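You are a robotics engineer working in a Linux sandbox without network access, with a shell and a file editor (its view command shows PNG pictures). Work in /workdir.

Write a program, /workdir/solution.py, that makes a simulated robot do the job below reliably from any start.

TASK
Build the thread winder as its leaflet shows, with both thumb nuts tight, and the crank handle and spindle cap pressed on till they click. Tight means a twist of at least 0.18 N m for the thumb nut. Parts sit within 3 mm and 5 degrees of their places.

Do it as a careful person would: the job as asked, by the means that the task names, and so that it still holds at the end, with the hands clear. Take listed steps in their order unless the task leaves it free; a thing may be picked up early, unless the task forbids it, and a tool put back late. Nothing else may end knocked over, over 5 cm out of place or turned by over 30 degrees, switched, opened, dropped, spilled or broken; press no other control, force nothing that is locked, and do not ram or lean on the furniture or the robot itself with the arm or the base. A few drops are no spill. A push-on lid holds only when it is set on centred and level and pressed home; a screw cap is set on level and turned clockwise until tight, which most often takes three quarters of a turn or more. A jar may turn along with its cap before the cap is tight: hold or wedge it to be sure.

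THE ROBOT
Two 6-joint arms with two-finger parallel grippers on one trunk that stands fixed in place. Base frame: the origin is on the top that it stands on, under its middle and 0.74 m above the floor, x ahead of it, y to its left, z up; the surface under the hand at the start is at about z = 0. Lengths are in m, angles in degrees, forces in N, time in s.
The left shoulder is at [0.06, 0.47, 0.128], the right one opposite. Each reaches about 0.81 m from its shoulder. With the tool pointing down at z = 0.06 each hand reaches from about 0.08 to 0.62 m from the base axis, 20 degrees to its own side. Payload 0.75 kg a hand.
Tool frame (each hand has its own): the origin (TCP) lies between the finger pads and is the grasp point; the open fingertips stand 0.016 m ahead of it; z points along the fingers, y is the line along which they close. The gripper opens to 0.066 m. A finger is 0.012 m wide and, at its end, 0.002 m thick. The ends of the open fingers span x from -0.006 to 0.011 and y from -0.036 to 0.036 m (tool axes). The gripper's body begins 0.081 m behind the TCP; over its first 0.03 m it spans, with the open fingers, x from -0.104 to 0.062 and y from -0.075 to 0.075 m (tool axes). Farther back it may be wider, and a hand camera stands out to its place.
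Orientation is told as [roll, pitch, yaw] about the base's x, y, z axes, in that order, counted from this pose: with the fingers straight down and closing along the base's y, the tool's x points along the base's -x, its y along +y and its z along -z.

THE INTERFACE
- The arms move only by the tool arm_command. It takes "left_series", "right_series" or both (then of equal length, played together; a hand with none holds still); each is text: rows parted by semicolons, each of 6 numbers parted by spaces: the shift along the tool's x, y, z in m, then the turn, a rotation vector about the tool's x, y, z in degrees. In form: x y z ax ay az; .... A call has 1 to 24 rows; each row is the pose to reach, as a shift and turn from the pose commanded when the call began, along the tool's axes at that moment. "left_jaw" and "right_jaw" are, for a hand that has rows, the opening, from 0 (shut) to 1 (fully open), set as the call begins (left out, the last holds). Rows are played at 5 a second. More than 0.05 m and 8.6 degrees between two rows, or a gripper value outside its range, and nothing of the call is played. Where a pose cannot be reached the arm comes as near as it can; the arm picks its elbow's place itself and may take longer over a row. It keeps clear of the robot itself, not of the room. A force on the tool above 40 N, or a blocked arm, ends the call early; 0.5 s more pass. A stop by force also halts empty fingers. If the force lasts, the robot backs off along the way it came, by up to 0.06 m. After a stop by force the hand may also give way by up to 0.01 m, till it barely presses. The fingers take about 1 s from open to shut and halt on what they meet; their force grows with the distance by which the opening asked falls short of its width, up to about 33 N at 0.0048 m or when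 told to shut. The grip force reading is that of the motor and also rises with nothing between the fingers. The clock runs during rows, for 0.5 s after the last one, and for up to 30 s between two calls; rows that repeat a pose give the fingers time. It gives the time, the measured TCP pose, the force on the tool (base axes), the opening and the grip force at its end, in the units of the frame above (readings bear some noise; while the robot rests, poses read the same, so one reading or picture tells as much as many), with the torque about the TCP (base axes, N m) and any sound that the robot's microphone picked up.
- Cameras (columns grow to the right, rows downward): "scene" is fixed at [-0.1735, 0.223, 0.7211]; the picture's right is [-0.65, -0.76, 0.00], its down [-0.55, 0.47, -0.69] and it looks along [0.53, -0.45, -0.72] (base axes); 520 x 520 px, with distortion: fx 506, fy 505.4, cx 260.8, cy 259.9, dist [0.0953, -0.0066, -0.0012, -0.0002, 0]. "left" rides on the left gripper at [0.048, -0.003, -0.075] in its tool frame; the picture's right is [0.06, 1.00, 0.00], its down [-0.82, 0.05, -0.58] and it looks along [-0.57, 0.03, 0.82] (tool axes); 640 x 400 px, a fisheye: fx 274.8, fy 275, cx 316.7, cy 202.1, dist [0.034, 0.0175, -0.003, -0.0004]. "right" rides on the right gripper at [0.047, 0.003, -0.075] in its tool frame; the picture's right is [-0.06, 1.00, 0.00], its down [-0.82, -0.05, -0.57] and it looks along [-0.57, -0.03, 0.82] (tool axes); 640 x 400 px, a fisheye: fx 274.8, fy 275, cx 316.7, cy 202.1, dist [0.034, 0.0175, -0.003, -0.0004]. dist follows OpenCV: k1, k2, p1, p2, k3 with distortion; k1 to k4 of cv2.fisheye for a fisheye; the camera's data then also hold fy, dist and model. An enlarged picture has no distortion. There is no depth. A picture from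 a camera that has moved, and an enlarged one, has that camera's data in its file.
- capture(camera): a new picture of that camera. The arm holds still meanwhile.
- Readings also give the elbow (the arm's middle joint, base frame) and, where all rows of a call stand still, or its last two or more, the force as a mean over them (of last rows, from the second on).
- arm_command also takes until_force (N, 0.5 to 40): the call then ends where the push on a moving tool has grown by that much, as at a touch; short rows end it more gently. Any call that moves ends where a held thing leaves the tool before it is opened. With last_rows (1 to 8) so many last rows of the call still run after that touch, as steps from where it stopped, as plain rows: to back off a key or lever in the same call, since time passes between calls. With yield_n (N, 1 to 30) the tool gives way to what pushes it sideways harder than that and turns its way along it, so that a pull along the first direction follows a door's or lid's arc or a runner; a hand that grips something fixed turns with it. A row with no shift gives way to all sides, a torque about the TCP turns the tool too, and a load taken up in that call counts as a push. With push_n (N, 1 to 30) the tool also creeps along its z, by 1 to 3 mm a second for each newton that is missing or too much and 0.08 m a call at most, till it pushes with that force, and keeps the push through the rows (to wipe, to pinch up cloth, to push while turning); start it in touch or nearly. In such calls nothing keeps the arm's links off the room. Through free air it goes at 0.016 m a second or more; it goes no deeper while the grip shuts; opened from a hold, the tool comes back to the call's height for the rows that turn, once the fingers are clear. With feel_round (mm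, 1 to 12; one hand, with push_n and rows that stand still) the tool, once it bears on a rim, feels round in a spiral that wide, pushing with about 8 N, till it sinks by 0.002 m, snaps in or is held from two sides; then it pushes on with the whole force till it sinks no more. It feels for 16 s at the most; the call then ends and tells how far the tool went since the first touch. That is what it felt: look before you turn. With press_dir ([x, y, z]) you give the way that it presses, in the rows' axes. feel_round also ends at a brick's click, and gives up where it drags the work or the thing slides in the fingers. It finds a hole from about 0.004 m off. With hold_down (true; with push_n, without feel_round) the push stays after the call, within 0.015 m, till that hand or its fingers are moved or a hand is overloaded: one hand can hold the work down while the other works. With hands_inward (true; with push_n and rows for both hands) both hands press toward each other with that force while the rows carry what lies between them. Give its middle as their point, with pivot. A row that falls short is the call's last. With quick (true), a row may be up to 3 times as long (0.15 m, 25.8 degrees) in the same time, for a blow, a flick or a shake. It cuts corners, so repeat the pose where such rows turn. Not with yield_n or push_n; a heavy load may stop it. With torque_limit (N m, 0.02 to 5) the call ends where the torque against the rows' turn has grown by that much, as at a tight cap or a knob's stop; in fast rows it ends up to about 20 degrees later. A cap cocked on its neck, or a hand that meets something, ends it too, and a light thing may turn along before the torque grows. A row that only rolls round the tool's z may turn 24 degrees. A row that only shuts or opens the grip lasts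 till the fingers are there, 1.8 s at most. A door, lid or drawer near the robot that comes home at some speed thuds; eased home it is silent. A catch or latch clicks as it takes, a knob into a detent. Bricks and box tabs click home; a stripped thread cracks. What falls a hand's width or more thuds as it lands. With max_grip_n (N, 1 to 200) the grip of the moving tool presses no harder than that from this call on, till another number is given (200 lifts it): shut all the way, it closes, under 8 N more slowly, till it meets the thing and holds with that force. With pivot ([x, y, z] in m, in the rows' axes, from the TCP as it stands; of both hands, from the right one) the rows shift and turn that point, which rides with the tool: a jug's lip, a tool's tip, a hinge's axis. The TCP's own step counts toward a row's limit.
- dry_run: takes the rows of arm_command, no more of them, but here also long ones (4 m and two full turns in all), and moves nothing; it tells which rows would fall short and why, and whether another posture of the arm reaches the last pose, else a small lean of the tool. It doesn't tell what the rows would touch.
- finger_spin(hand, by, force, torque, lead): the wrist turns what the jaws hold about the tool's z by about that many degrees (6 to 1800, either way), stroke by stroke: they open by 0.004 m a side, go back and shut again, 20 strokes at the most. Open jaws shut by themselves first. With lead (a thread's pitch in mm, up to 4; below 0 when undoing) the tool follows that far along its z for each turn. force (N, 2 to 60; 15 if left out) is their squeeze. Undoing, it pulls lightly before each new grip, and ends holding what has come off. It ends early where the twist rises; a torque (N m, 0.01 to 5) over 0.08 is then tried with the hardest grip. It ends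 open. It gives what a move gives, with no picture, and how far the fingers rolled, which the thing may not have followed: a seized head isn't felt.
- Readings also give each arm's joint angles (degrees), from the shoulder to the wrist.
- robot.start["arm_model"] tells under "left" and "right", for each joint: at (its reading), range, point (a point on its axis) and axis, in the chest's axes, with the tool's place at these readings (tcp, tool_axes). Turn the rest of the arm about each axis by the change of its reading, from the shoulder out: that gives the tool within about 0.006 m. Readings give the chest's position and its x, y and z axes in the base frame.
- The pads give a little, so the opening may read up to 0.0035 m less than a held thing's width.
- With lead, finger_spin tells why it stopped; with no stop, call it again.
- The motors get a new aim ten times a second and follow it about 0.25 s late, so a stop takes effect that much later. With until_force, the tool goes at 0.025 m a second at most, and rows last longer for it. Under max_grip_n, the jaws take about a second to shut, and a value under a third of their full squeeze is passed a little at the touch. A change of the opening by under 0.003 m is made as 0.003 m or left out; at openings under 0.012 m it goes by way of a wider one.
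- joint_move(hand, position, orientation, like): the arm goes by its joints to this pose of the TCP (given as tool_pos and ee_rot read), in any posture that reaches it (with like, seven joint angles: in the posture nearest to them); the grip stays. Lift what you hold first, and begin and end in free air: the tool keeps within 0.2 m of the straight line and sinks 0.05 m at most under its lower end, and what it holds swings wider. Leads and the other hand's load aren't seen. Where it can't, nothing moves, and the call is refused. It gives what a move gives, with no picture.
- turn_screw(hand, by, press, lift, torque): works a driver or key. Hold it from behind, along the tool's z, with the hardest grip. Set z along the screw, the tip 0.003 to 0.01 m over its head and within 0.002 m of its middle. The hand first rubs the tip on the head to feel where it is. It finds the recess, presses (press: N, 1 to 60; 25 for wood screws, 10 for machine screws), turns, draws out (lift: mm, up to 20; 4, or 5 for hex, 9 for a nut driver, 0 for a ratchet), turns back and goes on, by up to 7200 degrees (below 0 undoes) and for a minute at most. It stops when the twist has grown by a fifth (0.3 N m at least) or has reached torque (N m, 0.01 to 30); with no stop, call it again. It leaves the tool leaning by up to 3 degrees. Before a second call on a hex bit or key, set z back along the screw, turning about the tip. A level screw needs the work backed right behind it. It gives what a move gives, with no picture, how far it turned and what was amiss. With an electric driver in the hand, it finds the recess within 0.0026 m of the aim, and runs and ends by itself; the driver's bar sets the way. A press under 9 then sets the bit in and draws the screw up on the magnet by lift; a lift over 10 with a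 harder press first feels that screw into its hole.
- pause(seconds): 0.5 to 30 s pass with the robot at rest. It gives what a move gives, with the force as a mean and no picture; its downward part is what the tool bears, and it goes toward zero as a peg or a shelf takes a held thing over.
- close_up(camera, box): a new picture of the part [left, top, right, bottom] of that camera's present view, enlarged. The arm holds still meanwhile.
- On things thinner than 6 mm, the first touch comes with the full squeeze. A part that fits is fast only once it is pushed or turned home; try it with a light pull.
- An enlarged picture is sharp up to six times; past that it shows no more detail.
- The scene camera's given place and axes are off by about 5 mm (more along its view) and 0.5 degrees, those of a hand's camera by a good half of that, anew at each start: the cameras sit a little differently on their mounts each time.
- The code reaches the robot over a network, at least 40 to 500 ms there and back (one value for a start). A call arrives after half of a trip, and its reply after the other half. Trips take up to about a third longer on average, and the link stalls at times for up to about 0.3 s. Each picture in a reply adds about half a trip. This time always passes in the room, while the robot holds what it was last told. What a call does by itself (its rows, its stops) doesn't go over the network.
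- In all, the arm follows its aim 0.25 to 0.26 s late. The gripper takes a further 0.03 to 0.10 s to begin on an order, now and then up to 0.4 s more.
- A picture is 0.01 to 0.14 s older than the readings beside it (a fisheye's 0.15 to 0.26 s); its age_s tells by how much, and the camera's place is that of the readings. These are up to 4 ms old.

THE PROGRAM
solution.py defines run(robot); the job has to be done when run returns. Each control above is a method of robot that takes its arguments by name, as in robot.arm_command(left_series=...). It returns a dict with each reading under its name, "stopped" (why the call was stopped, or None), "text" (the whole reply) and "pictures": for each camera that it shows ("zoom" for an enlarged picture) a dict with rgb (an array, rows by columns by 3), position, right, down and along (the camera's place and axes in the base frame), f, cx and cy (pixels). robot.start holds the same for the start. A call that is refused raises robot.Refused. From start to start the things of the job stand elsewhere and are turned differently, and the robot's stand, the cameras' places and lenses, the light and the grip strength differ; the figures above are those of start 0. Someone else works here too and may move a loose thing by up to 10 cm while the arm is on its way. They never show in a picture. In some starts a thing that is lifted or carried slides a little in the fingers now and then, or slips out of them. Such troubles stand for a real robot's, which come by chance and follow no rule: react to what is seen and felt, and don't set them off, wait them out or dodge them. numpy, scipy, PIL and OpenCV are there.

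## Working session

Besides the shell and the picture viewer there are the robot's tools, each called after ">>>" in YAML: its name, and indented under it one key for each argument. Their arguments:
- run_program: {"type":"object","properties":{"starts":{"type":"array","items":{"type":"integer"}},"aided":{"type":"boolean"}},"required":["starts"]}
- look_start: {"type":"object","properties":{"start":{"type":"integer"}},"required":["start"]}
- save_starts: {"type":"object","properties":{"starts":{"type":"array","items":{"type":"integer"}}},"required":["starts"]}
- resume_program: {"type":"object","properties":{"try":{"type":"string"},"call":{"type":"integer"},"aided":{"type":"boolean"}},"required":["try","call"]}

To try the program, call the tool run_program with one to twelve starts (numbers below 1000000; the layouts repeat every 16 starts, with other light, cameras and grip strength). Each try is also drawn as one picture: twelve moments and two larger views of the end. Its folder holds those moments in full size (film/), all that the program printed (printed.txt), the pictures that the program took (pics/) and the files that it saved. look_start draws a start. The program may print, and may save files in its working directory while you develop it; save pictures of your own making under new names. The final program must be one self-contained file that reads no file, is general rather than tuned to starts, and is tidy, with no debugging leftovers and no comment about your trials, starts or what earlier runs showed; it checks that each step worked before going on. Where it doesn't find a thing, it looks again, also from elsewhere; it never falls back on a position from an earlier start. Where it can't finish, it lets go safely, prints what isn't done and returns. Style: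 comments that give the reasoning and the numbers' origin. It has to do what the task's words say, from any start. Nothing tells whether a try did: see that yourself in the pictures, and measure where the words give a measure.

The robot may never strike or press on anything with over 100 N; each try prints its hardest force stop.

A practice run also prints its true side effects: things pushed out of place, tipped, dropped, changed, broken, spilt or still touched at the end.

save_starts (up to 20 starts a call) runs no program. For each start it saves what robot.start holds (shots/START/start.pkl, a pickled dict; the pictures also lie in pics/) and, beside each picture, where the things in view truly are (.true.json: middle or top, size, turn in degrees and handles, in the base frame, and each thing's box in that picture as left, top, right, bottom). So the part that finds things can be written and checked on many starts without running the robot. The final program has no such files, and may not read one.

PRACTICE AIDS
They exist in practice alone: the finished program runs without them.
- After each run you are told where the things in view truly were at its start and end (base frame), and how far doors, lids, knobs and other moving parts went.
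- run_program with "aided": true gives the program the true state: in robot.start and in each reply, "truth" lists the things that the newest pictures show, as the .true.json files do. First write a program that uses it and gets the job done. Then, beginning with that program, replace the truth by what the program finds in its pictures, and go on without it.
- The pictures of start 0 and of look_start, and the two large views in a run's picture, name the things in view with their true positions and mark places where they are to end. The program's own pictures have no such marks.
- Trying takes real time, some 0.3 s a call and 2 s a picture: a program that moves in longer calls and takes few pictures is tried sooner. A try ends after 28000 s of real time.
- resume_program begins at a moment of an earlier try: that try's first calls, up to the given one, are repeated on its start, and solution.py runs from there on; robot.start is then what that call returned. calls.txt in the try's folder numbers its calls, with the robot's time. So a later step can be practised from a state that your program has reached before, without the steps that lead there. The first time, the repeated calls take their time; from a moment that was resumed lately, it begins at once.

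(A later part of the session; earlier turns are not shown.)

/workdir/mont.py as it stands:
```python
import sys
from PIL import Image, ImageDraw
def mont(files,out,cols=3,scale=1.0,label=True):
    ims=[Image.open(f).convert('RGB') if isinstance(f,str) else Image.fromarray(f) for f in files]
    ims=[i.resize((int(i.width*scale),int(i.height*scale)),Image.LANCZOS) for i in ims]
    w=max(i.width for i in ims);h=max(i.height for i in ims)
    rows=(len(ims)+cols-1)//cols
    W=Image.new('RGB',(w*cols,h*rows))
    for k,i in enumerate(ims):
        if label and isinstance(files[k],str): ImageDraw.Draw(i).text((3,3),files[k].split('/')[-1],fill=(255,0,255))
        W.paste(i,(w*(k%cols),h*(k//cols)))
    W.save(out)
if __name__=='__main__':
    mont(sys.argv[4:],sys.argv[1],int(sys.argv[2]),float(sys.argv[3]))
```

```bash
cd /workdir; grep -v "TRUE MOVE" runs/040_start64/log.txt | grep -v "^      play" | sed -n '/=== step 0/,/=== step 2/p' | cut -c1-200 | head -90
```

```text
=== step 0 red gear call 42 t 56.8 cpu 14
  choose red gear score 11.7 grip,pitch,turn,end,src,dst [  0.    -8.    15.   142.5   13.67  13.99] at [170.75  25.03   0.64]
    route rise 0 spare 4.0 ends [99. 20.]
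    look again 0.9988833097916878
    fit red gear 1 share 0.04 n 411 moved [-0.19  4.21 -0.53  0.05  0.15 -0.29] sd [0.37 0.31 1.13 0.43 0.41 0.49]
    snap 2 red gear
    fit red gear 4 share 0.10 n 220 moved [ 15.98 -20.27   5.93   0.4   -0.31  -9.22] sd [0.42 0.34 1.25 0.44 0.46 0.56]
    snap 3 red gear
  TROUBLE red gear the red gear is not where it should be call 48
    route rise 150 spare 6.5 ends [24.26 99.  ]
    route rise 0 spare 81.0 ends [99. 99.]
    route rise 0 spare 81.0 ends [99. 99.]
    route rise 0 spare 81.0 ends [99. 99.]
    route rise 0 spare 81.0 ends [99. 99.]
    route rise 0 spare 81.0 ends [99. 99.]
    route rise 0 spare 81.0 ends [99. 99.]
    route rise 0 spare 81.0 ends [99. 99.]
    route rise 0 spare 45.8 ends [99.   63.84]
    fit base 1 share 0.70 n 4403 moved [-0.14  0.16  0.07  0.13 -0.06  0.05] sd [0.09 0.07 0.2  0.09 0.08 0.04]
    snap 4 base
    candidate leaflet 0.92 0.81 n 381 [ 504.28 -264.44    3.69]
    candidate bridge 0.91 0.71 n 1939 [ 397.65 -226.96   11.23]
    candidate red gear 0.90 0.79 n 1528 [162.94 -40.71  -0.21]
    candidate white gear 0.88 0.83 n 867 [339.3    1.39   0.19]
    candidate green gear 0.87 0.69 n 1186 [455.33  45.29   0.21]
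    candidate spool 0.98 0.73 n 877 [ 455.82 -496.91    1.08]
    candidate core 0.84 0.60 n 962 [ 270.43 -429.      0.56]
    candidate core 0.51 0.13 n 134 [ 478.81 -501.96   -0.14]
    candidate core 0.40 0.29 n 774 [ 427.81 -209.14   -1.25]
    candidate core 0.37 0.24 n 801 [399.87 -65.4   -1.19]
    candidate crank 0.85 0.65 n 812 [ 228.28 -531.59   -0.69]
    candidate cap 0.95 0.66 n 660 [ 201.21 -451.83   -0.38]
    candidate thumb nut 0.95 0.75 n 578 [422.86 -60.2    0.48]
    candidate thumb nut 0.94 0.75 n 776 [ 461.05 -207.41    1.17]
    candidate thread guide 0.71 0.69 n 1008 [ 370.33 -391.13    1.13]
    candidate tension disc 0.94 0.64 n 687 [ 379.26 -475.45    0.71]
    candidate tension disc 0.93 0.66 n 562 [ 462.7  -272.83    0.83]
    candidate sleeve 0.87 0.66 n 825 [400.71  -5.4    0.74]
    candidate sleeve 0.85 0.70 n 827 [374.38 -82.6    0.76]
  survey: missing [] [('leaflet', 504.0, -264.0), ('bridge', 398.0, -227.0), ('red gear', 163.0, -41.0), ('white gear', 339.0, 1.0), ('green gear', 455.0, 45.0), ('spool', 456.0, -497.0), ('core', 270
  choose red gear score 11.5 grip,pitch,turn,end,src,dst [  0.     8.   165.   352.5   13.52  13.99] at [162.94 -40.71  -0.21]
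    route rise 150 spare -13.0 ends [65.29 19.33]
    fit red gear 1 share 0.71 n 438 moved [ 0.  0. -0. -0. -0. -0.] sd [0.13 0.08 0.27 0.13 0.14 0.1 ]
    snap 5 red gear
    settle [1.16 0.73] sag [-0.02  0.91  0.46 -0.09  0.05  0.06] slack [0.31 0.48 0.48 0.19 0.18 0.22]
  gripped 17.7 32.1
    vantage 17 cost 0.47 (0, 0, 0)
    route rise 150 spare -3.8 ends [15.79 10.  ]
    fit red gear 1 share 0.69 n 313 moved [ 0.6  -0.25  0.7  -0.07 -0.15  0.03] sd [0.12 0.1  0.2  0.16 0.22 0.15]
    snap 6 red gear
    fit base 1 share 0.81 n 109 moved [ 0.73 -0.03 -0.35  0.29 -0.17 -0.66] sd [0.28 0.4  0.63 0.27 0.27 0.32]
    snap 7 base
    settle [1.7  2.05 0.26] sag [-0.12  0.74  0.7  -0.02  0.12 -0.03] slack [0.32 0.56 0.49 0.2  0.21 0.22]
    down 12.7 [-0.42 -0.72 13.71 -0.04  0.28 -0.24]
    down 8.2 [-0.87 -0.74  8.39 -0.03  0.05  0.18]
    down 3.7 [-0.82 -0.53  2.46 -0.18 -0.32 -0.08]
    down -0.8 [-1.02 -0.86  1.36 -0.07  0.07 -0.04]
    down -2.0 [-1.05 -0.8   1.26  0.01  0.36 -0.02]
    fit base 1 share 0.83 n 202 moved [-0.91  0.12  0.61 -0.05 -0.    0.75] sd [0.19 0.33 0.66 0.26 0.26 0.18]
    snap 8 base
    fit red gear 1 share 0.79 n 423 moved [ 0.6  -0.17  0.92 -0.17  0.22 -1.7 ] sd [0.13 0.07 0.24 0.12 0.13 0.09]
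    snap 9 red gear
  placed red gear height 0.9
=== step 1 green gear call 103 t 182.7 cpu 34
  choose green gear score 8.5 grip,pitch,turn,end,src,dst [  0.    22.    45.   105.    13.97  13.97] at [455.33  45.29   0.21]
    route rise 0 spare 1.8 ends [13.98 18.7 ]
    fit green gear 1 share 0.83 n 257 moved [-0.   -0.01  0.03  0.01 -0.02 -0.  ] sd [0.22 0.21 0.52 0.17 0.2  0.32]
    snap 10 green gear
    settle [1.54 1.83 1.84 2.87 3.12 2.83] sag [-0.02  1.5   0.98 -0.1  -0.14  0.03] slack [0.33 0.61 0.52 0.18 0.23 0.23]
  TROUBLE green gear the fingers do not get at the green gear call 113
    route rise 150 spare 5.3 ends [23.43 99.  ]
    route rise 0 spare 81.0 ends [99. 99.]
    route rise 0 spare 81.0 ends [99. 99.]
    route rise 0 spare 81.0 ends [99. 99.]
    route rise 0 spare 81.0 ends [99. 99.]
    route rise 0 spare 81.0 ends [99. 99.]
    route rise 0 spare 81.0 ends [99. 99.]
    route rise 0 spare 81.0 ends [99. 99.]
    route rise 0 spare 45.8 ends [99.   63.84]
    fit base 1 share 0.67 n 3707 moved [ 0.3   0.16 -0.47 -0.05  0.1  -0.08] sd [0.1  0.08 0.23 0.09 0.08 0.04]
    snap 11 base
    candidate leaflet 0.93 0.79 n 386 [ 506.92 -257.27    0.87]
    candidate bridge 0.91 0.71 n 1937 [ 397.9  -227.09   11.22]
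    candidate white gear 0.89 0.81 n 911 [339.43   1.41   0.07]
    candidate green gear 0.87 0.72 n 1222 [454.98  45.1    1.05]
    candidate spool 0.98 0.69 n 891 [ 456.26 -497.02    1.07]
    candidate core 0.83 0.58 n 962 [ 270.66 -429.22    0.37]
    candidate core 0.51 0.25 n 148 [ 477.18 -500.45    0.51]
    candidate core 0.40 0.35 n 778 [ 428.89 -208.84   -0.99]
    candidate core 0.38 0.26 n 805 [400.   -66.33  -1.51]
```

```bash
cd /workdir; grep "TRUE MOVE" runs/040_start64/log.txt runs/040_start65/log.txt | grep -v -E "thumb nut|sleeve|tension" | cut -c1-160 | head -20; grep -v "TRUE MOVE" runs/040_start64/log.txt | sed -n '/=== step 1/,/TROUBLE/p' | cut -c1-200 | head -24
```

```text
=== step 1 green gear call 103 t 182.7 cpu 34
  choose green gear score 8.5 grip,pitch,turn,end,src,dst [  0.    22.    45.   105.    13.97  13.97] at [455.33  45.29   0.21]
    route rise 0 spare 1.8 ends [13.98 18.7 ]
      play 14 t 188.1 F [-9.8, -12.7, -2.2] gap 28.8 off [ 0.38  0.04  0.39 -0.16  0.04  0.39] 
    fit green gear 1 share 0.83 n 257 moved [-0.   -0.01  0.03  0.01 -0.02 -0.  ] sd [0.22 0.21 0.52 0.17 0.2  0.32]
    snap 10 green gear
      play 3 t 191.0 F [1.9, 3.1, -0.6] gap 28.8 off [ 0.28  0.6   0.42 -0.27 -0.36  0.21] 
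      play 9 t 193.5 F [2.4, 2.0, 1.5] gap 28.8 off [ 0.05  0.75 -1.    0.1   0.51  0.01] 
      play 3 t 194.8 F [9.5, 11.3, 0.5] gap 28.8 off [ 0.07  0.59 -0.29  0.   -0.04  0.04] 
      play 3 t 196.0 F [9.0, 10.0, -0.1] gap 28.8 off [ 0.06  0.65 -0.44  0.03  0.26 -0.06] 
      play 3 t 197.3 F [3.6, 5.5, -2.1] gap 28.8 off [-0.03  0.46  0.42  0.23 -0.3  -0.09] 
      play 3 t 198.6 F [13.1, 17.4, -1.3] gap 28.8 off [-0.03  0.14  0.91  0.02 -0.48 -0.02] 
      play 3 t 199.8 F [-6.4, -9.1, -2.6] gap 28.8 off [-0.03 -0.59  0.92 -0.07  0.04 -0.02] 
    settle [1.54 1.83 1.84 2.87 3.12 2.83] sag [-0.02  1.5   0.98 -0.1  -0.14  0.03] slack [0.33 0.61 0.52 0.18 0.23 0.23]
  TROUBLE green gear the fingers do not get at the green gear call 113
=== step 10 cap call 820 t 1459.7 cpu 109
  choose cap score 5.9 grip,pitch,turn,end,src,dst [  0.    -8.    15.   135.    13.95   8.17] at [ 201.22 -452.15   -0.5 ]
    route rise 75 spare 2.3 ends [31.14 20.63]
      play 19 t 1467.5 F [1.0, 1.5, 0.2] gap 40.0 off [-0.32 -0.94 -0.18  0.05  0.42 -0.31] 
    look again 0.6480877766692604
    fit cap 1 share 0.87 n 122 moved [-0.52  0.94  2.16  0.06 -0.11  0.  ] sd [0.14 0.1  0.56 0.42 0.42 0.  ]
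    snap 66 cap
      play 3 t 1471.6 F [1.3, 0.9, -1.7] gap 40.0 off [-0.04 -0.45 -0.09 -0.18  0.01  0.08] 
      play 6 t 1473.5 F [0.2, -2.5, -5.2] gap 40.0 off [ 0.09 -0.25  0.1   0.09  0.29  0.15] 
```

```bash
cd /workdir; grep -v "TRUE MOVE" runs/040_start64/log.txt | sed -n '/=== step 10/,/TROUBLE/p' | cut -c1-200 | head -24;  grep -v "TRUE MOVE" runs/040_start65/log.txt | sed -n '/=== step 10/,/TROUBLE/p' | cut -c1-200 | head -24
```

```text
=== step 10 cap call 820 t 1459.7 cpu 109
  choose cap score 5.9 grip,pitch,turn,end,src,dst [  0.    -8.    15.   135.    13.95   8.17] at [ 201.22 -452.15   -0.5 ]
    route rise 75 spare 2.3 ends [31.14 20.63]
      play 19 t 1467.5 F [1.0, 1.5, 0.2] gap 40.0 off [-0.32 -0.94 -0.18  0.05  0.42 -0.31] 
    look again 0.6480877766692604
    fit cap 1 share 0.87 n 122 moved [-0.52  0.94  2.16  0.06 -0.11  0.  ] sd [0.14 0.1  0.56 0.42 0.42 0.  ]
    snap 66 cap
      play 3 t 1471.6 F [1.3, 0.9, -1.7] gap 40.0 off [-0.04 -0.45 -0.09 -0.18  0.01  0.08] 
      play 6 t 1473.5 F [0.2, -2.5, -5.2] gap 40.0 off [ 0.09 -0.25  0.1   0.09  0.29  0.15] 
      play 3 t 1474.8 F [4.3, 0.7, -4.0] gap 40.0 off [ 0.19 -0.07 -0.45 -0.23 -0.06  0.43] 
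      play 3 t 1476.0 F [3.6, 1.2, -3.2] gap 40.0 off [-0.01 -0.25 -0.27  0.01  0.15  0.29] 
      play 3 t 1477.2 F [-0.3, 0.2, -3.7] gap 40.0 off [-0.16  0.05  0.24  0.11  0.08 -0.42] 
      play 3 t 1478.7 F [4.1, 0.3, 0.5] gap 40.0 off [-0.12 -0.11 -0.28 -0.15 -0.17  0.07] 
      play 3 t 1480.0 F [-1.9, -0.1, -2.1] gap 40.0 off [ 0.54  0.04  0.29  0.02 -0.01  0.43] 
    settle [1.38 3.71 2.03 2.19 3.01 2.62] sag [ 0.19  0.27  0.5  -0.29  0.25  0.26] slack [0.38 0.69 0.49 0.16 0.31 0.22]
  TROUBLE cap the fingers do not get at the cap call 832
=== step 10 cap call 739 t 1479.0 cpu 79
  choose cap score 5.8 grip,pitch,turn,end,src,dst [  0.     8.     0.   135.    13.97   8.06] at [ 261.21 -482.99   -0.38]
    route rise 20 spare 3.7 ends [29.24 32.41]
      play 19 t 1487.3 F [0.2, -1.7, -1.5] gap 40.1 off [ 0.05 -0.2   0.04 -0.03  0.32  0.16] 
    look again 0.8406679693241498
    fit cap 1 share 0.81 n 131 moved [-0.1  -0.53  2.53 -0.11 -0.32 -0.  ] sd [0.27 0.1  0.5  0.42 0.44 0.  ]
    snap 63 cap
      play 3 t 1492.7 F [-1.8, -0.5, 1.0] gap 40.1 off [ 0.29 -0.52  0.08 -0.37 -0.07  0.64] 
      play 6 t 1494.9 F [-2.4, 2.0, -3.8] gap 40.1 off [ 0.25 -0.15  0.2  -0.26  0.34  0.29] 
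      play 3 t 1496.4 F [1.3, -1.8, -4.0] gap 40.1 off [-0.12  0.12 -0.23  0.36  0.09 -0.55] 
      play 3 t 1497.8 F [2.4, 0.4, 1.3] gap 40.1 off [-0.04 -0.38 -0.09  0.23 -0.25 -0.24] 
      play 3 t 1499.3 F [2.1, -1.1, -4.2] gap 40.1 off [ 0.04  0.19  0.09 -0.43  0.1   0.33] 
      play 3 t 1500.7 F [2.6, -1.8, 0.4] gap 40.1 off [-0.03 -0.39 -0.25  0.01 -0.01 -0.46] 
      play 3 t 1502.2 F [-2.6, -0.8, -1.6] gap 40.1 off [ 0.01 -0.05  0.21 -0.1   0.33  0.12] 
    settle [2.43 1.22 2.44 1.65 2.75 2.62] sag [-0.08  0.29  0.37  0.11  0.38 -0.12] slack [0.27 0.52 0.56 0.1  0.36 0.14]
  TROUBLE cap the fingers do not get at the cap call 751
```

```bash
cd /workdir; for r in 040_start64 040_start65; do grep -E "settle|=== step" runs/$r/log.txt | cut -c1-170 | sed 's/  */ /g' | head -64; done
```

```text
=== step 0 red gear call 42 t 56.8 cpu 14
 settle [1.16 0.73] sag [-0.02 0.91 0.46 -0.09 0.05 0.06] slack [0.31 0.48 0.48 0.19 0.18 0.22]
 settle [1.7 2.05 0.26] sag [-0.12 0.74 0.7 -0.02 0.12 -0.03] slack [0.32 0.56 0.49 0.2 0.21 0.22]
=== step 1 green gear call 103 t 182.7 cpu 34
 settle [1.54 1.83 1.84 2.87 3.12 2.83] sag [-0.02 1.5 0.98 -0.1 -0.14 0.03] slack [0.33 0.61 0.52 0.18 0.23 0.23]
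 settle [2.06 1.85 1.6 1.92 1.06 1.91] sag [-0.06 1.22 0.74 -0.02 0.06 0.05] slack [0.34 0.67 0.55 0.17 0.28 0.23]
 settle [0.52] sag [-0.04 1. 0.65 0.02 0.08 -0.09] slack [0.33 0.66 0.54 0.18 0.24 0.25]
=== step 2 white gear call 170 t 318.9 cpu 68
 settle [0.32] sag [-0.02 0.94 0.7 0.02 -0.07 -0.08] slack [0.33 0.6 0.51 0.18 0.28 0.25]
 settle [0.61 0.48] sag [-0.07 1.03 0.63 0.01 -0.34 -0.12] slack [0.33 0.63 0.55 0.17 0.27 0.23]
=== step 3 sleeve call 197 t 359.6 cpu 72
 settle [1.03 1.61 0.99 0.72] sag [-0.03 1.25 0.59 -0.05 -0.1 0.02] slack [0.32 0.67 0.57 0.17 0.3 0.21]
 settle [0.81 0.7 0.83 0.94 0.58 0.49] sag [ 0.03 1.08 0.81 -0.05 -0.11 -0.04] slack [0.33 0.66 0.55 0.16 0.31 0.2 ]
 settle [0.79] sag [ 0.03 1.08 0.81 -0.05 -0.11 -0.04] slack [0.33 0.66 0.55 0.16 0.31 0.2 ]
 settle [0.58] sag [ 0.03 1.08 0.81 -0.05 -0.11 -0.04] slack [0.33 0.66 0.55 0.16 0.31 0.2 ]
 settle [0.93] sag [ 0.03 1.08 0.81 -0.05 -0.11 -0.04] slack [0.33 0.66 0.55 0.16 0.31 0.2 ]
=== step 4 sleeve call 243 t 424.2 cpu 78
 settle [2.57 1.8 1.49 0.87] sag [ 0.01 1.12 0.7 0.01 -0.22 -0.07] slack [0.34 0.7 0.71 0.17 0.31 0.21]
 settle [1.3 1.48 2.71 1.6 1.87 2.04] sag [ 0.03 0.75 0.67 0.02 -0.1 -0.02] slack [0.33 0.8 0.61 0.17 0.26 0.19]
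=== step 5 bridge call 282 t 480.3 cpu 85
 settle [1.29 0.5 ] sag [ 0.13 0.99 0.48 -0.07 -0.13 0.07] slack [0.34 0.75 0.63 0.15 0.29 0.17]
 settle [1.19 0.36] sag [ 0.04 1.04 0.45 0.01 -0.11 -0.19] slack [0.35 0.73 0.6 0.17 0.27 0.22]
=== step 6 thumb nut call 310 t 522.3 cpu 88
 settle [1.11 1.03 1.64 1.02 0.94 1.53] sag [ 0.04 1.56 0.37 -0.11 -0.08 0.04] slack [0.35 0.77 0.58 0.13 0.27 0.26]
 settle [1.21 3.02 1.8 2.06 0.6 1.16] sag [ 0.04 1.21 0.65 -0.06 0.09 0.01] slack [0.35 0.79 0.53 0.14 0.29 0.24]
 settle [0.74] sag [ 0.04 1.04 0.65 -0.06 -0.03 0.01] slack [0.35 0.78 0.5 0.14 0.29 0.24]
 settle [2.18 0.73] sag [ 0.06 1.04 0.52 -0.11 -0.03 0.11] slack [0.35 0.78 0.53 0.13 0.29 0.26]
 settle [1.04 1.49 0.73] sag [ 0.07 1.06 0.43 -0.15 -0. 0.04] slack [0.35 0.79 0.54 0.14 0.28 0.24]
 settle [1.3 1. 1.15] sag [ 0.11 1.16 0.38 -0.13 -0.03 0.1 ] slack [0.34 0.77 0.54 0.14 0.29 0.25]
 settle [0.87] sag [ 0.12 1.14 0.39 -0.1 -0.03 0.06] slack [0.34 0.77 0.53 0.15 0.29 0.24]
 settle [1.79 2.07 1.01] sag [ 0.08 1.14 0.39 -0.09 -0.08 0.06] slack [0.33 0.77 0.53 0.15 0.26 0.24]
 settle [1.72 0.48] sag [ 0.07 1.14 0.37 -0.09 0.04 0.07] slack [0.34 0.77 0.52 0.15 0.26 0.23]
 settle [0.24] sag [ 0.09 1.14 0.37 -0.09 0.09 0.07] slack [0.33 0.77 0.52 0.15 0.25 0.23]
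 settle [1.89 0.77] sag [ 0.01 1.16 0.43 0.06 0.1 -0.04] slack [0.35 0.76 0.5 0.15 0.25 0.21]
 settle [1.18 1.08 1.04] sag [0.02 1.16 0.42 0.06 0.04 0. ] slack [0.34 0.76 0.5 0.14 0.23 0.19]
 settle [1.05 1.66 1.2 ] sag [0.04 1.15 0.42 0.06 0.16 0.02] slack [0.34 0.72 0.47 0.14 0.25 0.18]
 settle [1.08 1.37 1.64] sag [ 0.04 1.17 0.43 0.04 -0.02 0.03] slack [0.34 0.7 0.43 0.13 0.24 0.17]
 settle [0.44] sag [ 0.06 1.17 0.44 0.04 -0.03 0.03] slack [0.34 0.7 0.43 0.13 0.24 0.17]
 settle [0.43] sag [ 0.08 1.15 0.46 0.03 -0.05 0.05] slack [0.33 0.7 0.43 0.14 0.24 0.18]
 settle [2.27 2.06 0.81] sag [ 0.14 1.16 0.37 0. 0.04 -0. ] slack [0.31 0.7 0.44 0.12 0.26 0.15]
 settle [1.94 0.72] sag [ 0.06 1.19 0.35 -0.01 0.01 -0.03] slack [0.32 0.71 0.45 0.12 0.26 0.14]
 settle [0.73] sag [ 0.08 1.18 0.37 0.01 -0.03 -0.01] slack [0.32 0.7 0.44 0.12 0.25 0.14]
 settle [2.11 0.56] sag [ 0.01 1.21 0.47 0.03 -0.03 -0.09] slack [0.33 0.71 0.45 0.12 0.25 0.15]
 settle [1.41 0.62] sag [-0.02 1.18 0.47 0.02 -0.08 -0.1 ] slack [0.34 0.7 0.45 0.12 0.23 0.15]
 settle [1.36 0.91] sag [-0.13 1.2 0.52 0.01 -0.17 -0.21] slack [0.36 0.71 0.45 0.12 0.23 0.17]
=== step 7 thumb nut call 506 t 894.5 cpu 94
 settle [1.9 1.38 3.07 2.02 0.65] sag [-0.09 1.34 0.56 -0.03 -0.17 -0.21] slack [0.33 0.68 0.49 0.11 0.24 0.16]
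 settle [1.39 1.41 0.53] sag [-0.26 1.12 0.63 -0.02 -0.14 -0.36] slack [0.34 0.72 0.52 0.12 0.23 0.17]
 settle [2.76 1.98 0.38] sag [-0.25 0.93 0.67 0.04 -0.16 -0.36] slack [0.34 0.68 0.49 0.13 0.23 0.18]
 settle [2.26 1.24 1.68 0.64] sag [-0.24 0.81 0.61 0.18 -0.2 -0.44] slack [0.34 0.58 0.5 0.14 0.24 0.2 ]
 settle [0.35] sag [-0.23 0.85 0.61 0.14 -0.2 -0.38] slack [0.34 0.57 0.49 0.15 0.24 0.21]
 settle [2.3 0.77] sag [-0.24 0.78 0.57 0.13 -0.25 -0.37] slack [0.34 0.55 0.48 0.15 0.22 0.21]
 settle [0.33] sag [-0.24 0.9 0.5 0.15 -0.17 -0.45] slack [0.34 0.53 0.47 0.15 0.23 0.19]
 settle [1.31 0.56] sag [-0.25 0.9 0.56 0.16 -0.23 -0.41] slack [0.32 0.53 0.48 0.14 0.21 0.2 ]
 settle [0.37] sag [-0.25 0.96 0.51 0.17 -0.19 -0.42] slack [0.32 0.52 0.47 0.14 0.22 0.2 ]
 settle [1.76 1.28 0.39] sag [-0.28 0.93 0.36 0.15 0.1 -0.43] slack [0.33 0.49 0.45 0.15 0.27 0.2 ]
 settle [0.45] sag [-0.29 0.99 0.33 0.15 0.1 -0.43] slack [0.33 0.48 0.45 0.15 0.27 0.2 ]
 settle [0.29] sag [-0.29 1. 0.31 0.12 0.1 -0.39] slack [0.33 0.48 0.44 0.14 0.27 0.19]
 settle [1.41 1.7 0.74] sag [-0.39 0.92 0.44 0.13 0.06 -0.51] slack [0.32 0.49 0.46 0.14 0.26 0.17]
 settle [0.99] sag [-0.34 0.82 0.5 0.13 0.04 -0.49] slack [0.32 0.51 0.47 0.14 0.26 0.18]
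 settle [1.12 1.04 0.79] sag [-0.38 0.72 0.48 0.12 -0.01 -0.44] slack [0.32 0.49 0.45 0.13 0.26 0.17]
 settle [1.6 1.47 0.77] sag [-0.13 0.65 0.55 0.13 -0.07 -0.25] slack [0.36 0.48 0.47 0.13 0.25 0.16]
 settle [2.03 1.37 0.93] sag [-0.27 0.66 0.55 -0.03 0.02 -0.21] slack [0.36 0.48 0.47 0.15 0.26 0.14]
 settle [1.02 1.23 0.87] sag [-0.23 0.69 0.56 0.03 0. -0.17] slack [0.36 0.47 0.47 0.14 0.26 0.13]
=== step 0 red gear call 44 t 67.7 cpu 14
 settle [1.68 0.56] sag [-0.06 1.28 0.35 -0.11 0. 0.08] slack [0.29 0.58 0.5 0.17 0.18 0.21]
 settle [1.63 0.66 0.97 0.38] sag [-0.01 0.97 0.51 0.02 0.05 -0.09] slack [0.28 0.62 0.5 0.2 0.2 0.22]
=== step 1 green gear call 106 t 214.6 cpu 36
 settle [2.2 2.18 0.53] sag [-0.06 1.04 0.69 0.06 0.07 -0.03] slack [0.29 0.62 0.54 0.19 0.19 0.23]
 settle [0.85 1.19 0.75 1.33 0.28] sag [-0.15 0.76 0.67 0.09 0.19 -0.27] slack [0.25 0.72 0.53 0.16 0.22 0.16]
=== step 2 white gear call 135 t 264.6 cpu 40
 settle [1.37 1.31 1.26 1.17 1.95 1.24] sag [-0.05 1.26 0.5 0.01 -0.02 0.04] slack [0.27 0.75 0.52 0.15 0.2 0.21]
 settle [0.75 0.48] sag [-0.04 0.99 0.59 -0.02 0. -0.06] slack [0.26 0.83 0.49 0.14 0.18 0.22]
=== step 3 sleeve call 165 t 315.8 cpu 44
 settle [1.54 1.06 1.09 1.46 0.26] sag [-0.04 1.32 0.43 0.03 -0.02 0.03] slack [0.28 0.8 0.51 0.13 0.17 0.21]
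 settle [0.27] sag [-0.07 1.15 0.48 0.03 -0.03 0.01] slack [0.28 0.78 0.5 0.13 0.17 0.21]
=== step 4 sleeve call 201 t 375.5 cpu 50
 settle [1.14 2.39 0.65] sag [-0.07 1.42 0.56 0.05 0.24 -0.07] slack [0.28 0.78 0.52 0.13 0.26 0.2 ]
 settle [1.52 0.97 0.65 0.83 1. 0.42] sag [-0.13 0.93 0.51 0.01 0.09 -0.25] slack [0.27 0.89 0.5 0.11 0.26 0.16]
=== step 5 bridge call 236 t 437.4 cpu 57
 settle [1.43 1.32 0.67] sag [-0.14 0.95 0.49 0.11 0.05 -0.24] slack [0.27 0.78 0.51 0.12 0.26 0.17]
 settle [1.75 1.45 2.8 0.92 0.58 1.18] sag [-0.14 0.87 0.62 0.02 0.05 -0.16] slack [0.26 0.74 0.49 0.12 0.27 0.16]
=== step 6 thumb nut call 272 t 496.6 cpu 60
 settle [1.68 1.81 0.97 1.82 2.16 0.31] sag [-0.12 1.25 0.53 0.02 0.03 -0.19] slack [0.26 0.75 0.48 0.12 0.25 0.17]
 settle [0.47] sag [-0.12 1.21 0.47 0.06 -0.04 -0.13] slack [0.26 0.76 0.46 0.12 0.22 0.18]
 settle [0.74] sag [-0.12 1.02 0.62 0.06 -0.02 -0.1 ] slack [0.26 0.74 0.47 0.12 0.21 0.18]
 settle [0.66] sag [-0.14 0.98 0.58 0.06 0.04 -0.14] slack [0.26 0.73 0.47 0.12 0.22 0.18]
 settle [1.73 0.19] sag [-0.14 0.98 0.55 0.06 -0.01 -0.09] slack [0.26 0.73 0.48 0.12 0.22 0.19]
 settle [1.92 0.54] sag [-0.18 0.98 0.49 0.06 -0.01 -0.17] slack [0.27 0.73 0.49 0.12 0.2 0.17]
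 settle [1.14 2.59 0.75] sag [-0.2 0.97 0.58 0.11 -0.01 -0.17] slack [0.27 0.73 0.48 0.12 0.2 0.17]
 settle [0.74] sag [-0.22 0.93 0.55 0.11 0.01 -0.17] slack [0.27 0.72 0.48 0.12 0.2 0.17]
 settle [1.3 0.88] sag [-0.23 0.97 0.55 0.11 0.04 -0.22] slack [0.28 0.71 0.47 0.12 0.21 0.16]
 settle [0.91] sag [-0.23 1.01 0.43 0.11 0.14 -0.19] slack [0.28 0.72 0.49 0.12 0.19 0.17]
 settle [0.94] sag [-0.19 1.01 0.41 0.11 0.13 -0.15] slack [0.27 0.71 0.49 0.12 0.19 0.17]
 settle [0.8] sag [-0.16 1.01 0.39 0.11 0.11 -0.13] slack [0.26 0.72 0.5 0.12 0.19 0.18]
 settle [0.82] sag [-0.16 0.96 0.47 0.11 0.07 -0.16] slack [0.26 0.71 0.48 0.12 0.19 0.17]
 settle [0.66] sag [-0.17 1.01 0.41 0.11 0.07 -0.16] slack [0.27 0.71 0.49 0.12 0.19 0.17]
 settle [1.05 0.52] sag [-0.19 1.01 0.41 0.1 0.03 -0.16] slack [0.27 0.71 0.49 0.12 0.19 0.17]
 settle [0.68] sag [-0.21 1.05 0.37 0.11 0.04 -0.16] slack [0.27 0.72 0.5 0.13 0.19 0.17]
 settle [0.93] sag [-0.18 1.04 0.4 0.11 0. -0.1 ] slack [0.27 0.72 0.49 0.13 0.2 0.18]
 settle [1.1 0.73] sag [-0.19 1.04 0.33 0.14 0.02 -0.11] slack [0.27 0.72 0.51 0.13 0.2 0.18]
 settle [0.67] sag [-0.19 1.07 0.3 0.14 0.02 -0.11] slack [0.27 0.72 0.51 0.13 0.2 0.18]
 settle [0.5] sag [-0.21 1.07 0.27 0.14 0.1 -0.2 ] slack [0.27 0.72 0.52 0.13 0.21 0.17]
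 settle [0.31] sag [-0.21 1.09 0.18 0.15 0.24 -0.28] slack [0.27 0.73 0.53 0.13 0.23 0.16]
 settle [3.28 0.74] sag [-0.29 1.18 -0.12 0.22 0.47 -0.35] slack [0.29 0.74 0.58 0.14 0.27 0.17]
=== step 7 thumb nut call 432 t 861.3 cpu 65
 settle [1.8 1.23 1.48 1.49 0.36] sag [-0.12 1.43 -0.41 0.01 0.79 -0.16] slack [0.31 0.75 0.58 0.16 0.27 0.2 ]
 settle [0.93 1.74 0.98 0.63 0.35] sag [-0.22 1.21 -0.33 0.05 0.68 -0.23] slack [0.27 0.81 0.55 0.15 0.26 0.19]
 settle [0.7] sag [-0.22 1.11 -0.44 0.06 0.61 -0.24] slack [0.27 0.77 0.54 0.15 0.25 0.19]
 settle [1.15 1.49 2.1 ] sag [-0.2 0.99 -0.47 0.07 0.66 -0.38] slack [0.28 0.73 0.53 0.15 0.26 0.19]
 settle [1.08 0.89] sag [-0.2 0.98 -0.46 0.07 0.67 -0.36] slack [0.25 0.74 0.53 0.13 0.26 0.15]
 settle [0.75] sag [-0.26 1.03 -0.48 0.07 0.66 -0.41] slack [0.24 0.73 0.52 0.13 0.26 0.14]
 settle [0.48] sag [-0.24 1.08 -0.48 0.05 0.66 -0.41] slack [0.25 0.72 0.52 0.13 0.26 0.14]
 settle [0.33] sag [-0.22 1.08 -0.48 0.03 0.63 -0.41] slack [0.25 0.72 0.52 0.13 0.25 0.14]
 settle [0.42] sag [-0.23 1.08 -0.47 0.03 0.65 -0.34] slack [0.25 0.72 0.52 0.13 0.26 0.15]
 settle [1.46 1.26 0.53] sag [-0.16 0.85 -0.3 0.03 0.65 -0.27] slack [0.26 0.76 0.55 0.13 0.26 0.17]
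 settle [0.89] sag [-0.12 0.87 -0.34 0.03 0.66 -0.28] slack [0.27 0.75 0.55 0.13 0.26 0.16]
 settle [0.5] sag [-0.16 0.95 -0.41 0.03 0.66 -0.39] slack [0.26 0.74 0.54 0.13 0.26 0.15]
 settle [0.28] sag [-0.15 1.03 -0.47 0.03 0.77 -0.38] slack [0.26 0.73 0.52 0.13 0.27 0.15]
 settle [0.74] sag [-0.13 0.96 -0.45 0.03 0.75 -0.43] slack [0.26 0.74 0.53 0.13 0.28 0.14]
 settle [2.11 0.69] sag [-0.12 0.98 -0.42 0.06 0.8 -0.44] slack [0.26 0.74 0.53 0.13 0.26 0.14]
 settle [0.99] sag [-0.09 0.99 -0.44 0.06 0.77 -0.31] slack [0.27 0.73 0.53 0.13 0.27 0.16]
 settle [0.43] sag [-0.1 0.98 -0.44 0.06 0.74 -0.26] slack [0.27 0.74 0.53 0.13 0.26 0.17]
 settle [0.84] sag [-0.04 1. -0.47 0.06 0.79 -0.15] slack [0.28 0.73 0.52 0.13 0.27 0.19]
 settle [0.66] sag [-0.04 0.89 -0.4 0.06 0.79 -0.14] slack [0.28 0.75 0.54 0.13 0.27 0.19]
 settle [0.93] sag [-0.07 0.87 -0.45 0.08 0.82 -0.14] slack [0.27 0.76 0.53 0.14 0.27 0.19]
 settle [0.63] sag [-0.16 0.89 -0.48 0.08 0.85 -0.27] slack [0.26 0.75 0.52 0.14 0.28 0.17]
 settle [1.53 0.6 ] sag [-0.1 0.92 -0.48 0.08 0.89 -0.21] slack [0.27 0.75 0.52 0.14 0.29 0.16]
```

```bash
cd /workdir; for r in 040_start64 040_start65; do sed -n '/=== step 8/,$p' runs/$r/log.txt | grep -E "settle|=== step|TROUBLE|placed|press" | cut -c1-170 | sed 's/  */ /g' | head -50; done
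```

```text
=== step 8 core call 741 t 1348.2 cpu 101
 settle [0.67] sag [ 0.04 0.39 0.53 -0.06 0.11 0.06] slack [0.39 0.5 0.48 0.16 0.23 0.18]
 settle [1.52 1.24 0.47] sag [ 0.2 0.66 0.37 -0.12 0.12 0.25] slack [0.39 0.5 0.51 0.15 0.22 0.18]
 placed core height 0.3
=== step 9 crank call 782 t 1403.2 cpu 105
 settle [1.05 0.82] sag [ 0.14 0.27 0.33 -0.18 0.41 0.18] slack [0.41 0.58 0.51 0.16 0.24 0.19]
 settle [2.37 1.76 0.74 1. 1.8 1.13] sag [ 0.05 0.71 0.44 -0.15 0.11 0.18] slack [0.4 0.58 0.51 0.17 0.27 0.19]
 placed crank height 0.9
 settle [0.5] sag [ 0.03 0.83 0.56 -0.15 0.15 0.08] slack [0.39 0.59 0.52 0.17 0.27 0.18]
 press 0 [-1.39 -0.06 -2.2 -0.14 -0.45 -0.12] [3.6, 2.8, 0.8] []
 press 6 [-0.17 -0.65 -0.06 0.14 -0.25 -0.04] [-0.4, -0.8, 12.4] []
 press 10 [-0.1 -0.57 1.08 0.04 -0.05 -0.03] [-0.8, -1.5, 16.5] ['heard: snap']
 pressed height -0.6
=== step 10 cap call 820 t 1459.7 cpu 109
 settle [1.38 3.71 2.03 2.19 3.01 2.62] sag [ 0.19 0.27 0.5 -0.29 0.25 0.26] slack [0.38 0.69 0.49 0.16 0.31 0.22]
 TROUBLE cap the fingers do not get at the cap call 832
 settle [1.7 0.62] sag [-0.13 0.05 0.48 -0.29 0.17 -0.09] slack [0.44 0.62 0.49 0.16 0.28 0.28]
 settle [0.95 0.93 0.92 1.23 1.81 1.49] sag [-0.01 0.44 0.63 -0.2 0.14 0.11] slack [0.45 0.59 0.46 0.18 0.25 0.31]
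 placed cap height 3.7
=== step 11 tension disc call 892 t 1580.0 cpu 124
 settle [1.38 1.41 1.44 1.1 0.35] sag [ 0.05 0.62 0.41 -0.34 0.19 0.36] slack [0.46 0.58 0.47 0.14 0.25 0.28]
 settle [0.8 0.5] sag [ 0.03 0.39 0.5 -0.17 0.18 0.13] slack [0.47 0.56 0.47 0.15 0.25 0.33]
 settle [2.94] sag [ 0.03 0.39 0.5 -0.17 0.18 0.13] slack [0.47 0.56 0.47 0.15 0.25 0.33]
 TROUBLE tension disc the tension disc is not where it should be call 925
=== step 12 tension disc call 955 t 1681.3 cpu 149
 settle [1.75 1.55 0.93 1.14 2.7 1.14] sag [ 0.06 0.93 0.67 -0.2 0.05 0.12] slack [0.45 0.61 0.53 0.13 0.29 0.3 ]
 TROUBLE tension disc the base is not where it should be call 973
 settle [1.52 1.9 1.88] sag [ 0.12 0.94 0.85 -0.27 -0.05 0.21] slack [0.44 0.67 0.5 0.12 0.27 0.25]
 settle [1.77 2.15 2.18 1.85 2.05 1.51] sag [ 0.08 0.86 0.82 -0.23 0.02 0.2 ] slack [0.4 0.68 0.49 0.08 0.25 0.19]
 TROUBLE tension disc the base is not where it should be call 1029
 settle [1.8 2.26 2.84] sag [ 0.05 0.78 0.72 -0.25 0.03 0.04] slack [0.4 0.71 0.46 0.1 0.23 0.21]
 settle [2.01 1.18 2.19 1.26 2.19 1.46] sag [-0. 0.68 0.71 -0.2 -0.05 0.08] slack [0.34 0.68 0.44 0.14 0.21 0.22]
 TROUBLE tension disc the base is not where it should be call 1079
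 settle [1.14] sag [ 0.05 0.9 0.44 -0.2 0.27 0.07] slack [0.35 0.7 0.43 0.13 0.26 0.19]
 settle [0.79] sag [ 0.02 0.87 0.67 -0.18 0.08 0.06] slack [0.36 0.69 0.41 0.14 0.24 0.22]
 TROUBLE tension disc the base is not where it should be call 1123
=== step 8 core call 664 t 1354.9 cpu 73
 settle [1.68 0.15] sag [-0.08 0.69 0.29 0.14 0.28 -0.12] slack [0.26 0.68 0.6 0.14 0.36 0.15]
 settle [0.76 0.53] sag [-0.09 0.64 0.36 0.14 0.13 -0.04] slack [0.26 0.64 0.58 0.14 0.34 0.16]
 placed core height 0.4
=== step 9 crank call 705 t 1420.0 cpu 76
 settle [0.3] sag [-0.14 0.42 0.35 0.2 0.2 -0.13] slack [0.25 0.64 0.59 0.13 0.35 0.15]
 settle [0.69 0.76 0.47] sag [-0.11 0.48 0.37 0.13 0.14 -0.12] slack [0.26 0.59 0.6 0.12 0.35 0.14]
 placed crank height 2.8
 settle [0.57] sag [-0.12 0.74 0.32 0.14 0.26 -0.21] slack [0.26 0.59 0.6 0.12 0.33 0.14]
 press 0 [-0.67 -0.47 -2.62 0.04 -0.08 -0.08] [0.4, -1.8, 3.1] []
 press 6 [-0.19 -0.62 -2.11 0.05 -0.09 -0.17] [-1.4, -4.3, 13.9] []
 press 10 [-0.41 -0.71 -1.12 0.06 -0.19 -0.14] [1.3, 3.4, 23.4] ['heard: snap']
 pressed height 0.8
=== step 10 cap call 739 t 1479.0 cpu 79
 settle [2.43 1.22 2.44 1.65 2.75 2.62] sag [-0.08 0.29 0.37 0.11 0.38 -0.12] slack [0.27 0.52 0.56 0.1 0.36 0.14]
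 TROUBLE cap the fingers do not get at the cap call 751
 settle [0.59] sag [-0.03 0.3 0.33 0.09 0.44 -0.1 ] slack [0.28 0.53 0.55 0.11 0.36 0.14]
 settle [0.74 0.69 0.32] sag [-0.12 0.59 0.3 0.19 0.47 -0.14] slack [0.27 0.5 0.56 0.12 0.36 0.14]
 placed cap height 3.0
=== step 11 tension disc call 810 t 1614.0 cpu 95
 settle [1.59 1.31 0.45] sag [-0.1 0.73 0.31 0.11 0.29 -0.06] slack [0.28 0.49 0.54 0.14 0.32 0.15]
 settle [0.91 0.82 0.59 0.97 2.04 1.15] sag [-0.18 0.48 0.25 0.15 0.38 -0.25] slack [0.29 0.49 0.54 0.14 0.3 0.16]
 placed tension disc height 1.3
=== step 12 tension disc call 842 t 1665.4 cpu 99
 settle [2.1 0.6] sag [-0.13 0.88 0.25 0.17 0.31 -0.25] slack [0.3 0.49 0.52 0.14 0.29 0.16]
 TROUBLE tension disc the base is not where it should be call 854
 settle [0.99] sag [-0.13 0.87 0.32 0.17 0.33 -0.07] slack [0.3 0.51 0.54 0.14 0.29 0.17]
 settle [0.98 0.91 0.68] sag [-0.08 1.03 0.37 0.15 0.35 -0.05] slack [0.31 0.53 0.54 0.14 0.25 0.19]
 TROUBLE tension disc the base is not where it should be call 899
 settle [1.29] sag [-0.08 0.92 0.38 0.15 0.34 -0.05] slack [0.31 0.58 0.52 0.14 0.25 0.19]
 settle [1.18 1.95 1.61 0.68] sag [-0.04 0.98 0.41 0.08 0.21 -0.1 ] slack [0.31 0.59 0.49 0.16 0.23 0.22]
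 TROUBLE tension disc the base is not where it should be call 945
 settle [1.3] sag [-0.04 0.96 0.31 0.11 0.36 -0.1 ] slack [0.31 0.62 0.49 0.16 0.28 0.22]
 settle [0.2] sag [0.01 1.06 0.31 0.08 0.22 0.01] slack [0.32 0.63 0.5 0.16 0.29 0.21]
 TROUBLE tension disc the base is not where it should be call 988
```

```bash
cd /workdir; ls -t dev | tr '\n' ' '; echo; ls runs | tr '\n' ' '; for f in $(ls -t dev/*.py | tail -60); do echo "$f: $(head -c 110 $f | tr '\n' ' ')"; done | grep -i -E "slack|land|creep|joint|fric" | head
```

```text
r1.py common.py devtools.py layouts48.pkl layouts56.pkl surveys.py r2.py scenes.py selfc.py probe3.pkl load.py probe2.pkl probe.pkl survey.pkl __pycache__ par2.pkl models1.py par1.pkl fitarm.py kin.py calib.pkl models0.py util.py geo.py lib0.py 
002_start1 003_start1 004_start2 005_start5 006_start5 007_start5 008_start0 008_start2 008_start5 008_start7 009_start2 009_start3 009_start5 009_start6 010_start2 010_start3 010_start5 010_start6 011_start2 011_start5 012_start5 013_start5 014_start16 014_start17 014_start18 014_start19 014_start20 014_start21 014_start22 014_start23 015_start0 016_start0 017_start0 018_start0 019_start0 020_start0 021_start0 021_start3 022_start0 023_start0 024_start0 025_start0 026_start0 027_start0 028_start0 029_start0 030_start0 031_start0 032_start0 033_start0 034_start0 035_start32 035_start33 035_start34 035_start35 035_start36 035_start37 035_start38 035_start39 036_start40 036_start41 036_start42 036_start43 036_start44 036_start45 036_start46 036_start47 037_start48 037_start49 037_start50 037_start51 037_start52 037_start53 037_start54 037_start55 038_start56 038_start57 038_start58 038_start59 038_start60 038_start61 038_start62 038_start63 039_start64 039_start65 040_start64 040_start65 dev/r2.py: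 def run(robot):     robot.joint_move(hand='left',position=[0.2,0.4,0.28],orientation=[0,0,0])     b=Builder(ro
dev/kin.py: from geo import * # joints: waist, shoulder, elbow, forearm roll, wrist pitch, wrist roll def joints_of(r,side
```

```bash
cd /workdir; grep -v "TRUE MOVE" runs/040_start65/log.txt | sed -n '/=== step 12/,/TROUBLE/p' | grep -v "^      play" | cut -c1-200 | head -24; ls runs/040_start65/fits | tail -30 | tr '\n' ' '
```

```text
=== step 12 tension disc call 842 t 1665.4 cpu 99
  choose tension disc score 2.7 grip,pitch,turn,end,src,dst [ 0.    0.   90.   60.   13.67  3.21] at [ 431.4  -284.85    0.36]
    route rise 45 spare 14.5 ends [21.44 36.06]
    fit tension disc 1 share 0.85 n 111 moved [ 0.95 -1.5   0.62  0.42 -0.01 -0.  ] sd [0.08 0.15 0.43 0.46 0.47 0.  ]
    snap 76 tension disc
    settle [2.1 0.6] sag [-0.13  0.88  0.25  0.17  0.31 -0.25] slack [0.3  0.49 0.52 0.14 0.29 0.16]
  gripped 28.9 30.0
    vantage 35 cost 0.34 (0, 0, 0)
    route rise 75 spare 2.2 ends [27.44 11.04]
    fit tension disc 1 share 0.51 n 101 moved [ 0.06  0.23 -0.31  0.04 -0.22 -0.  ] sd [0.09 0.19 0.29 0.63 0.69 0.  ]
    snap 77 tension disc
    fit base 1 share 0.26 n 284 moved [-2.18  0.94  1.54  0.08 -0.16  0.82] sd [0.43 0.8  1.05 0.27 0.25 0.31]
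    snap 78 base
    fit base 4 share 0.27 n 305 moved [-0.46  1.85 -3.65  0.11  0.52  2.84] sd [0.41 0.89 1.12 0.28 0.25 0.34]
    snap 79 base
  TROUBLE tension disc the base is not where it should be call 854
088_0_tension_disc.png 089_0_tension_disc.png 090_0_base.png 090_1_base.png 091_0_base.png 091_1_base.png 092_0_base.png 092_1_base.png 092_2_base.png 092_3_base.png 092_4_base.png 092_5_base.png 092_6_base.png 092_7_base.png 092_8_base.png 093_0_base.png 093_1_base.png 093_2_base.png 093_3_base.png 093_4_base.png 093_5_base.png 093_6_base.png 093_7_base.png 093_8_base.png 094_0_tension_disc.png 095_0_tension_disc.png 096_0_base.png 096_1_base.png 097_0_base.png 097_1_base.png 
```

```bash
cd /workdir; rm -f /tmp/a.png; python3 mont.py /tmp/a.png 2 1.0 runs/040_start65/fits/078_0_base.png runs/040_start65/fits/078_1_base.png runs/040_start65/fits/077_0_tension_disc.png runs/040_start65/fits/096_0_base.png; ls runs/040_start65/ | head -30
```

```text
calls.txt
film
film.png
fits
log.txt
pics
printed.txt
solution.py
state0.pkl
state1.pkl
state10.pkl
state11.pkl
state12.pkl
state2.pkl
state3.pkl
state4.pkl
state5.pkl
state6.pkl
state7.pkl
state8.pkl
state9.pkl
```

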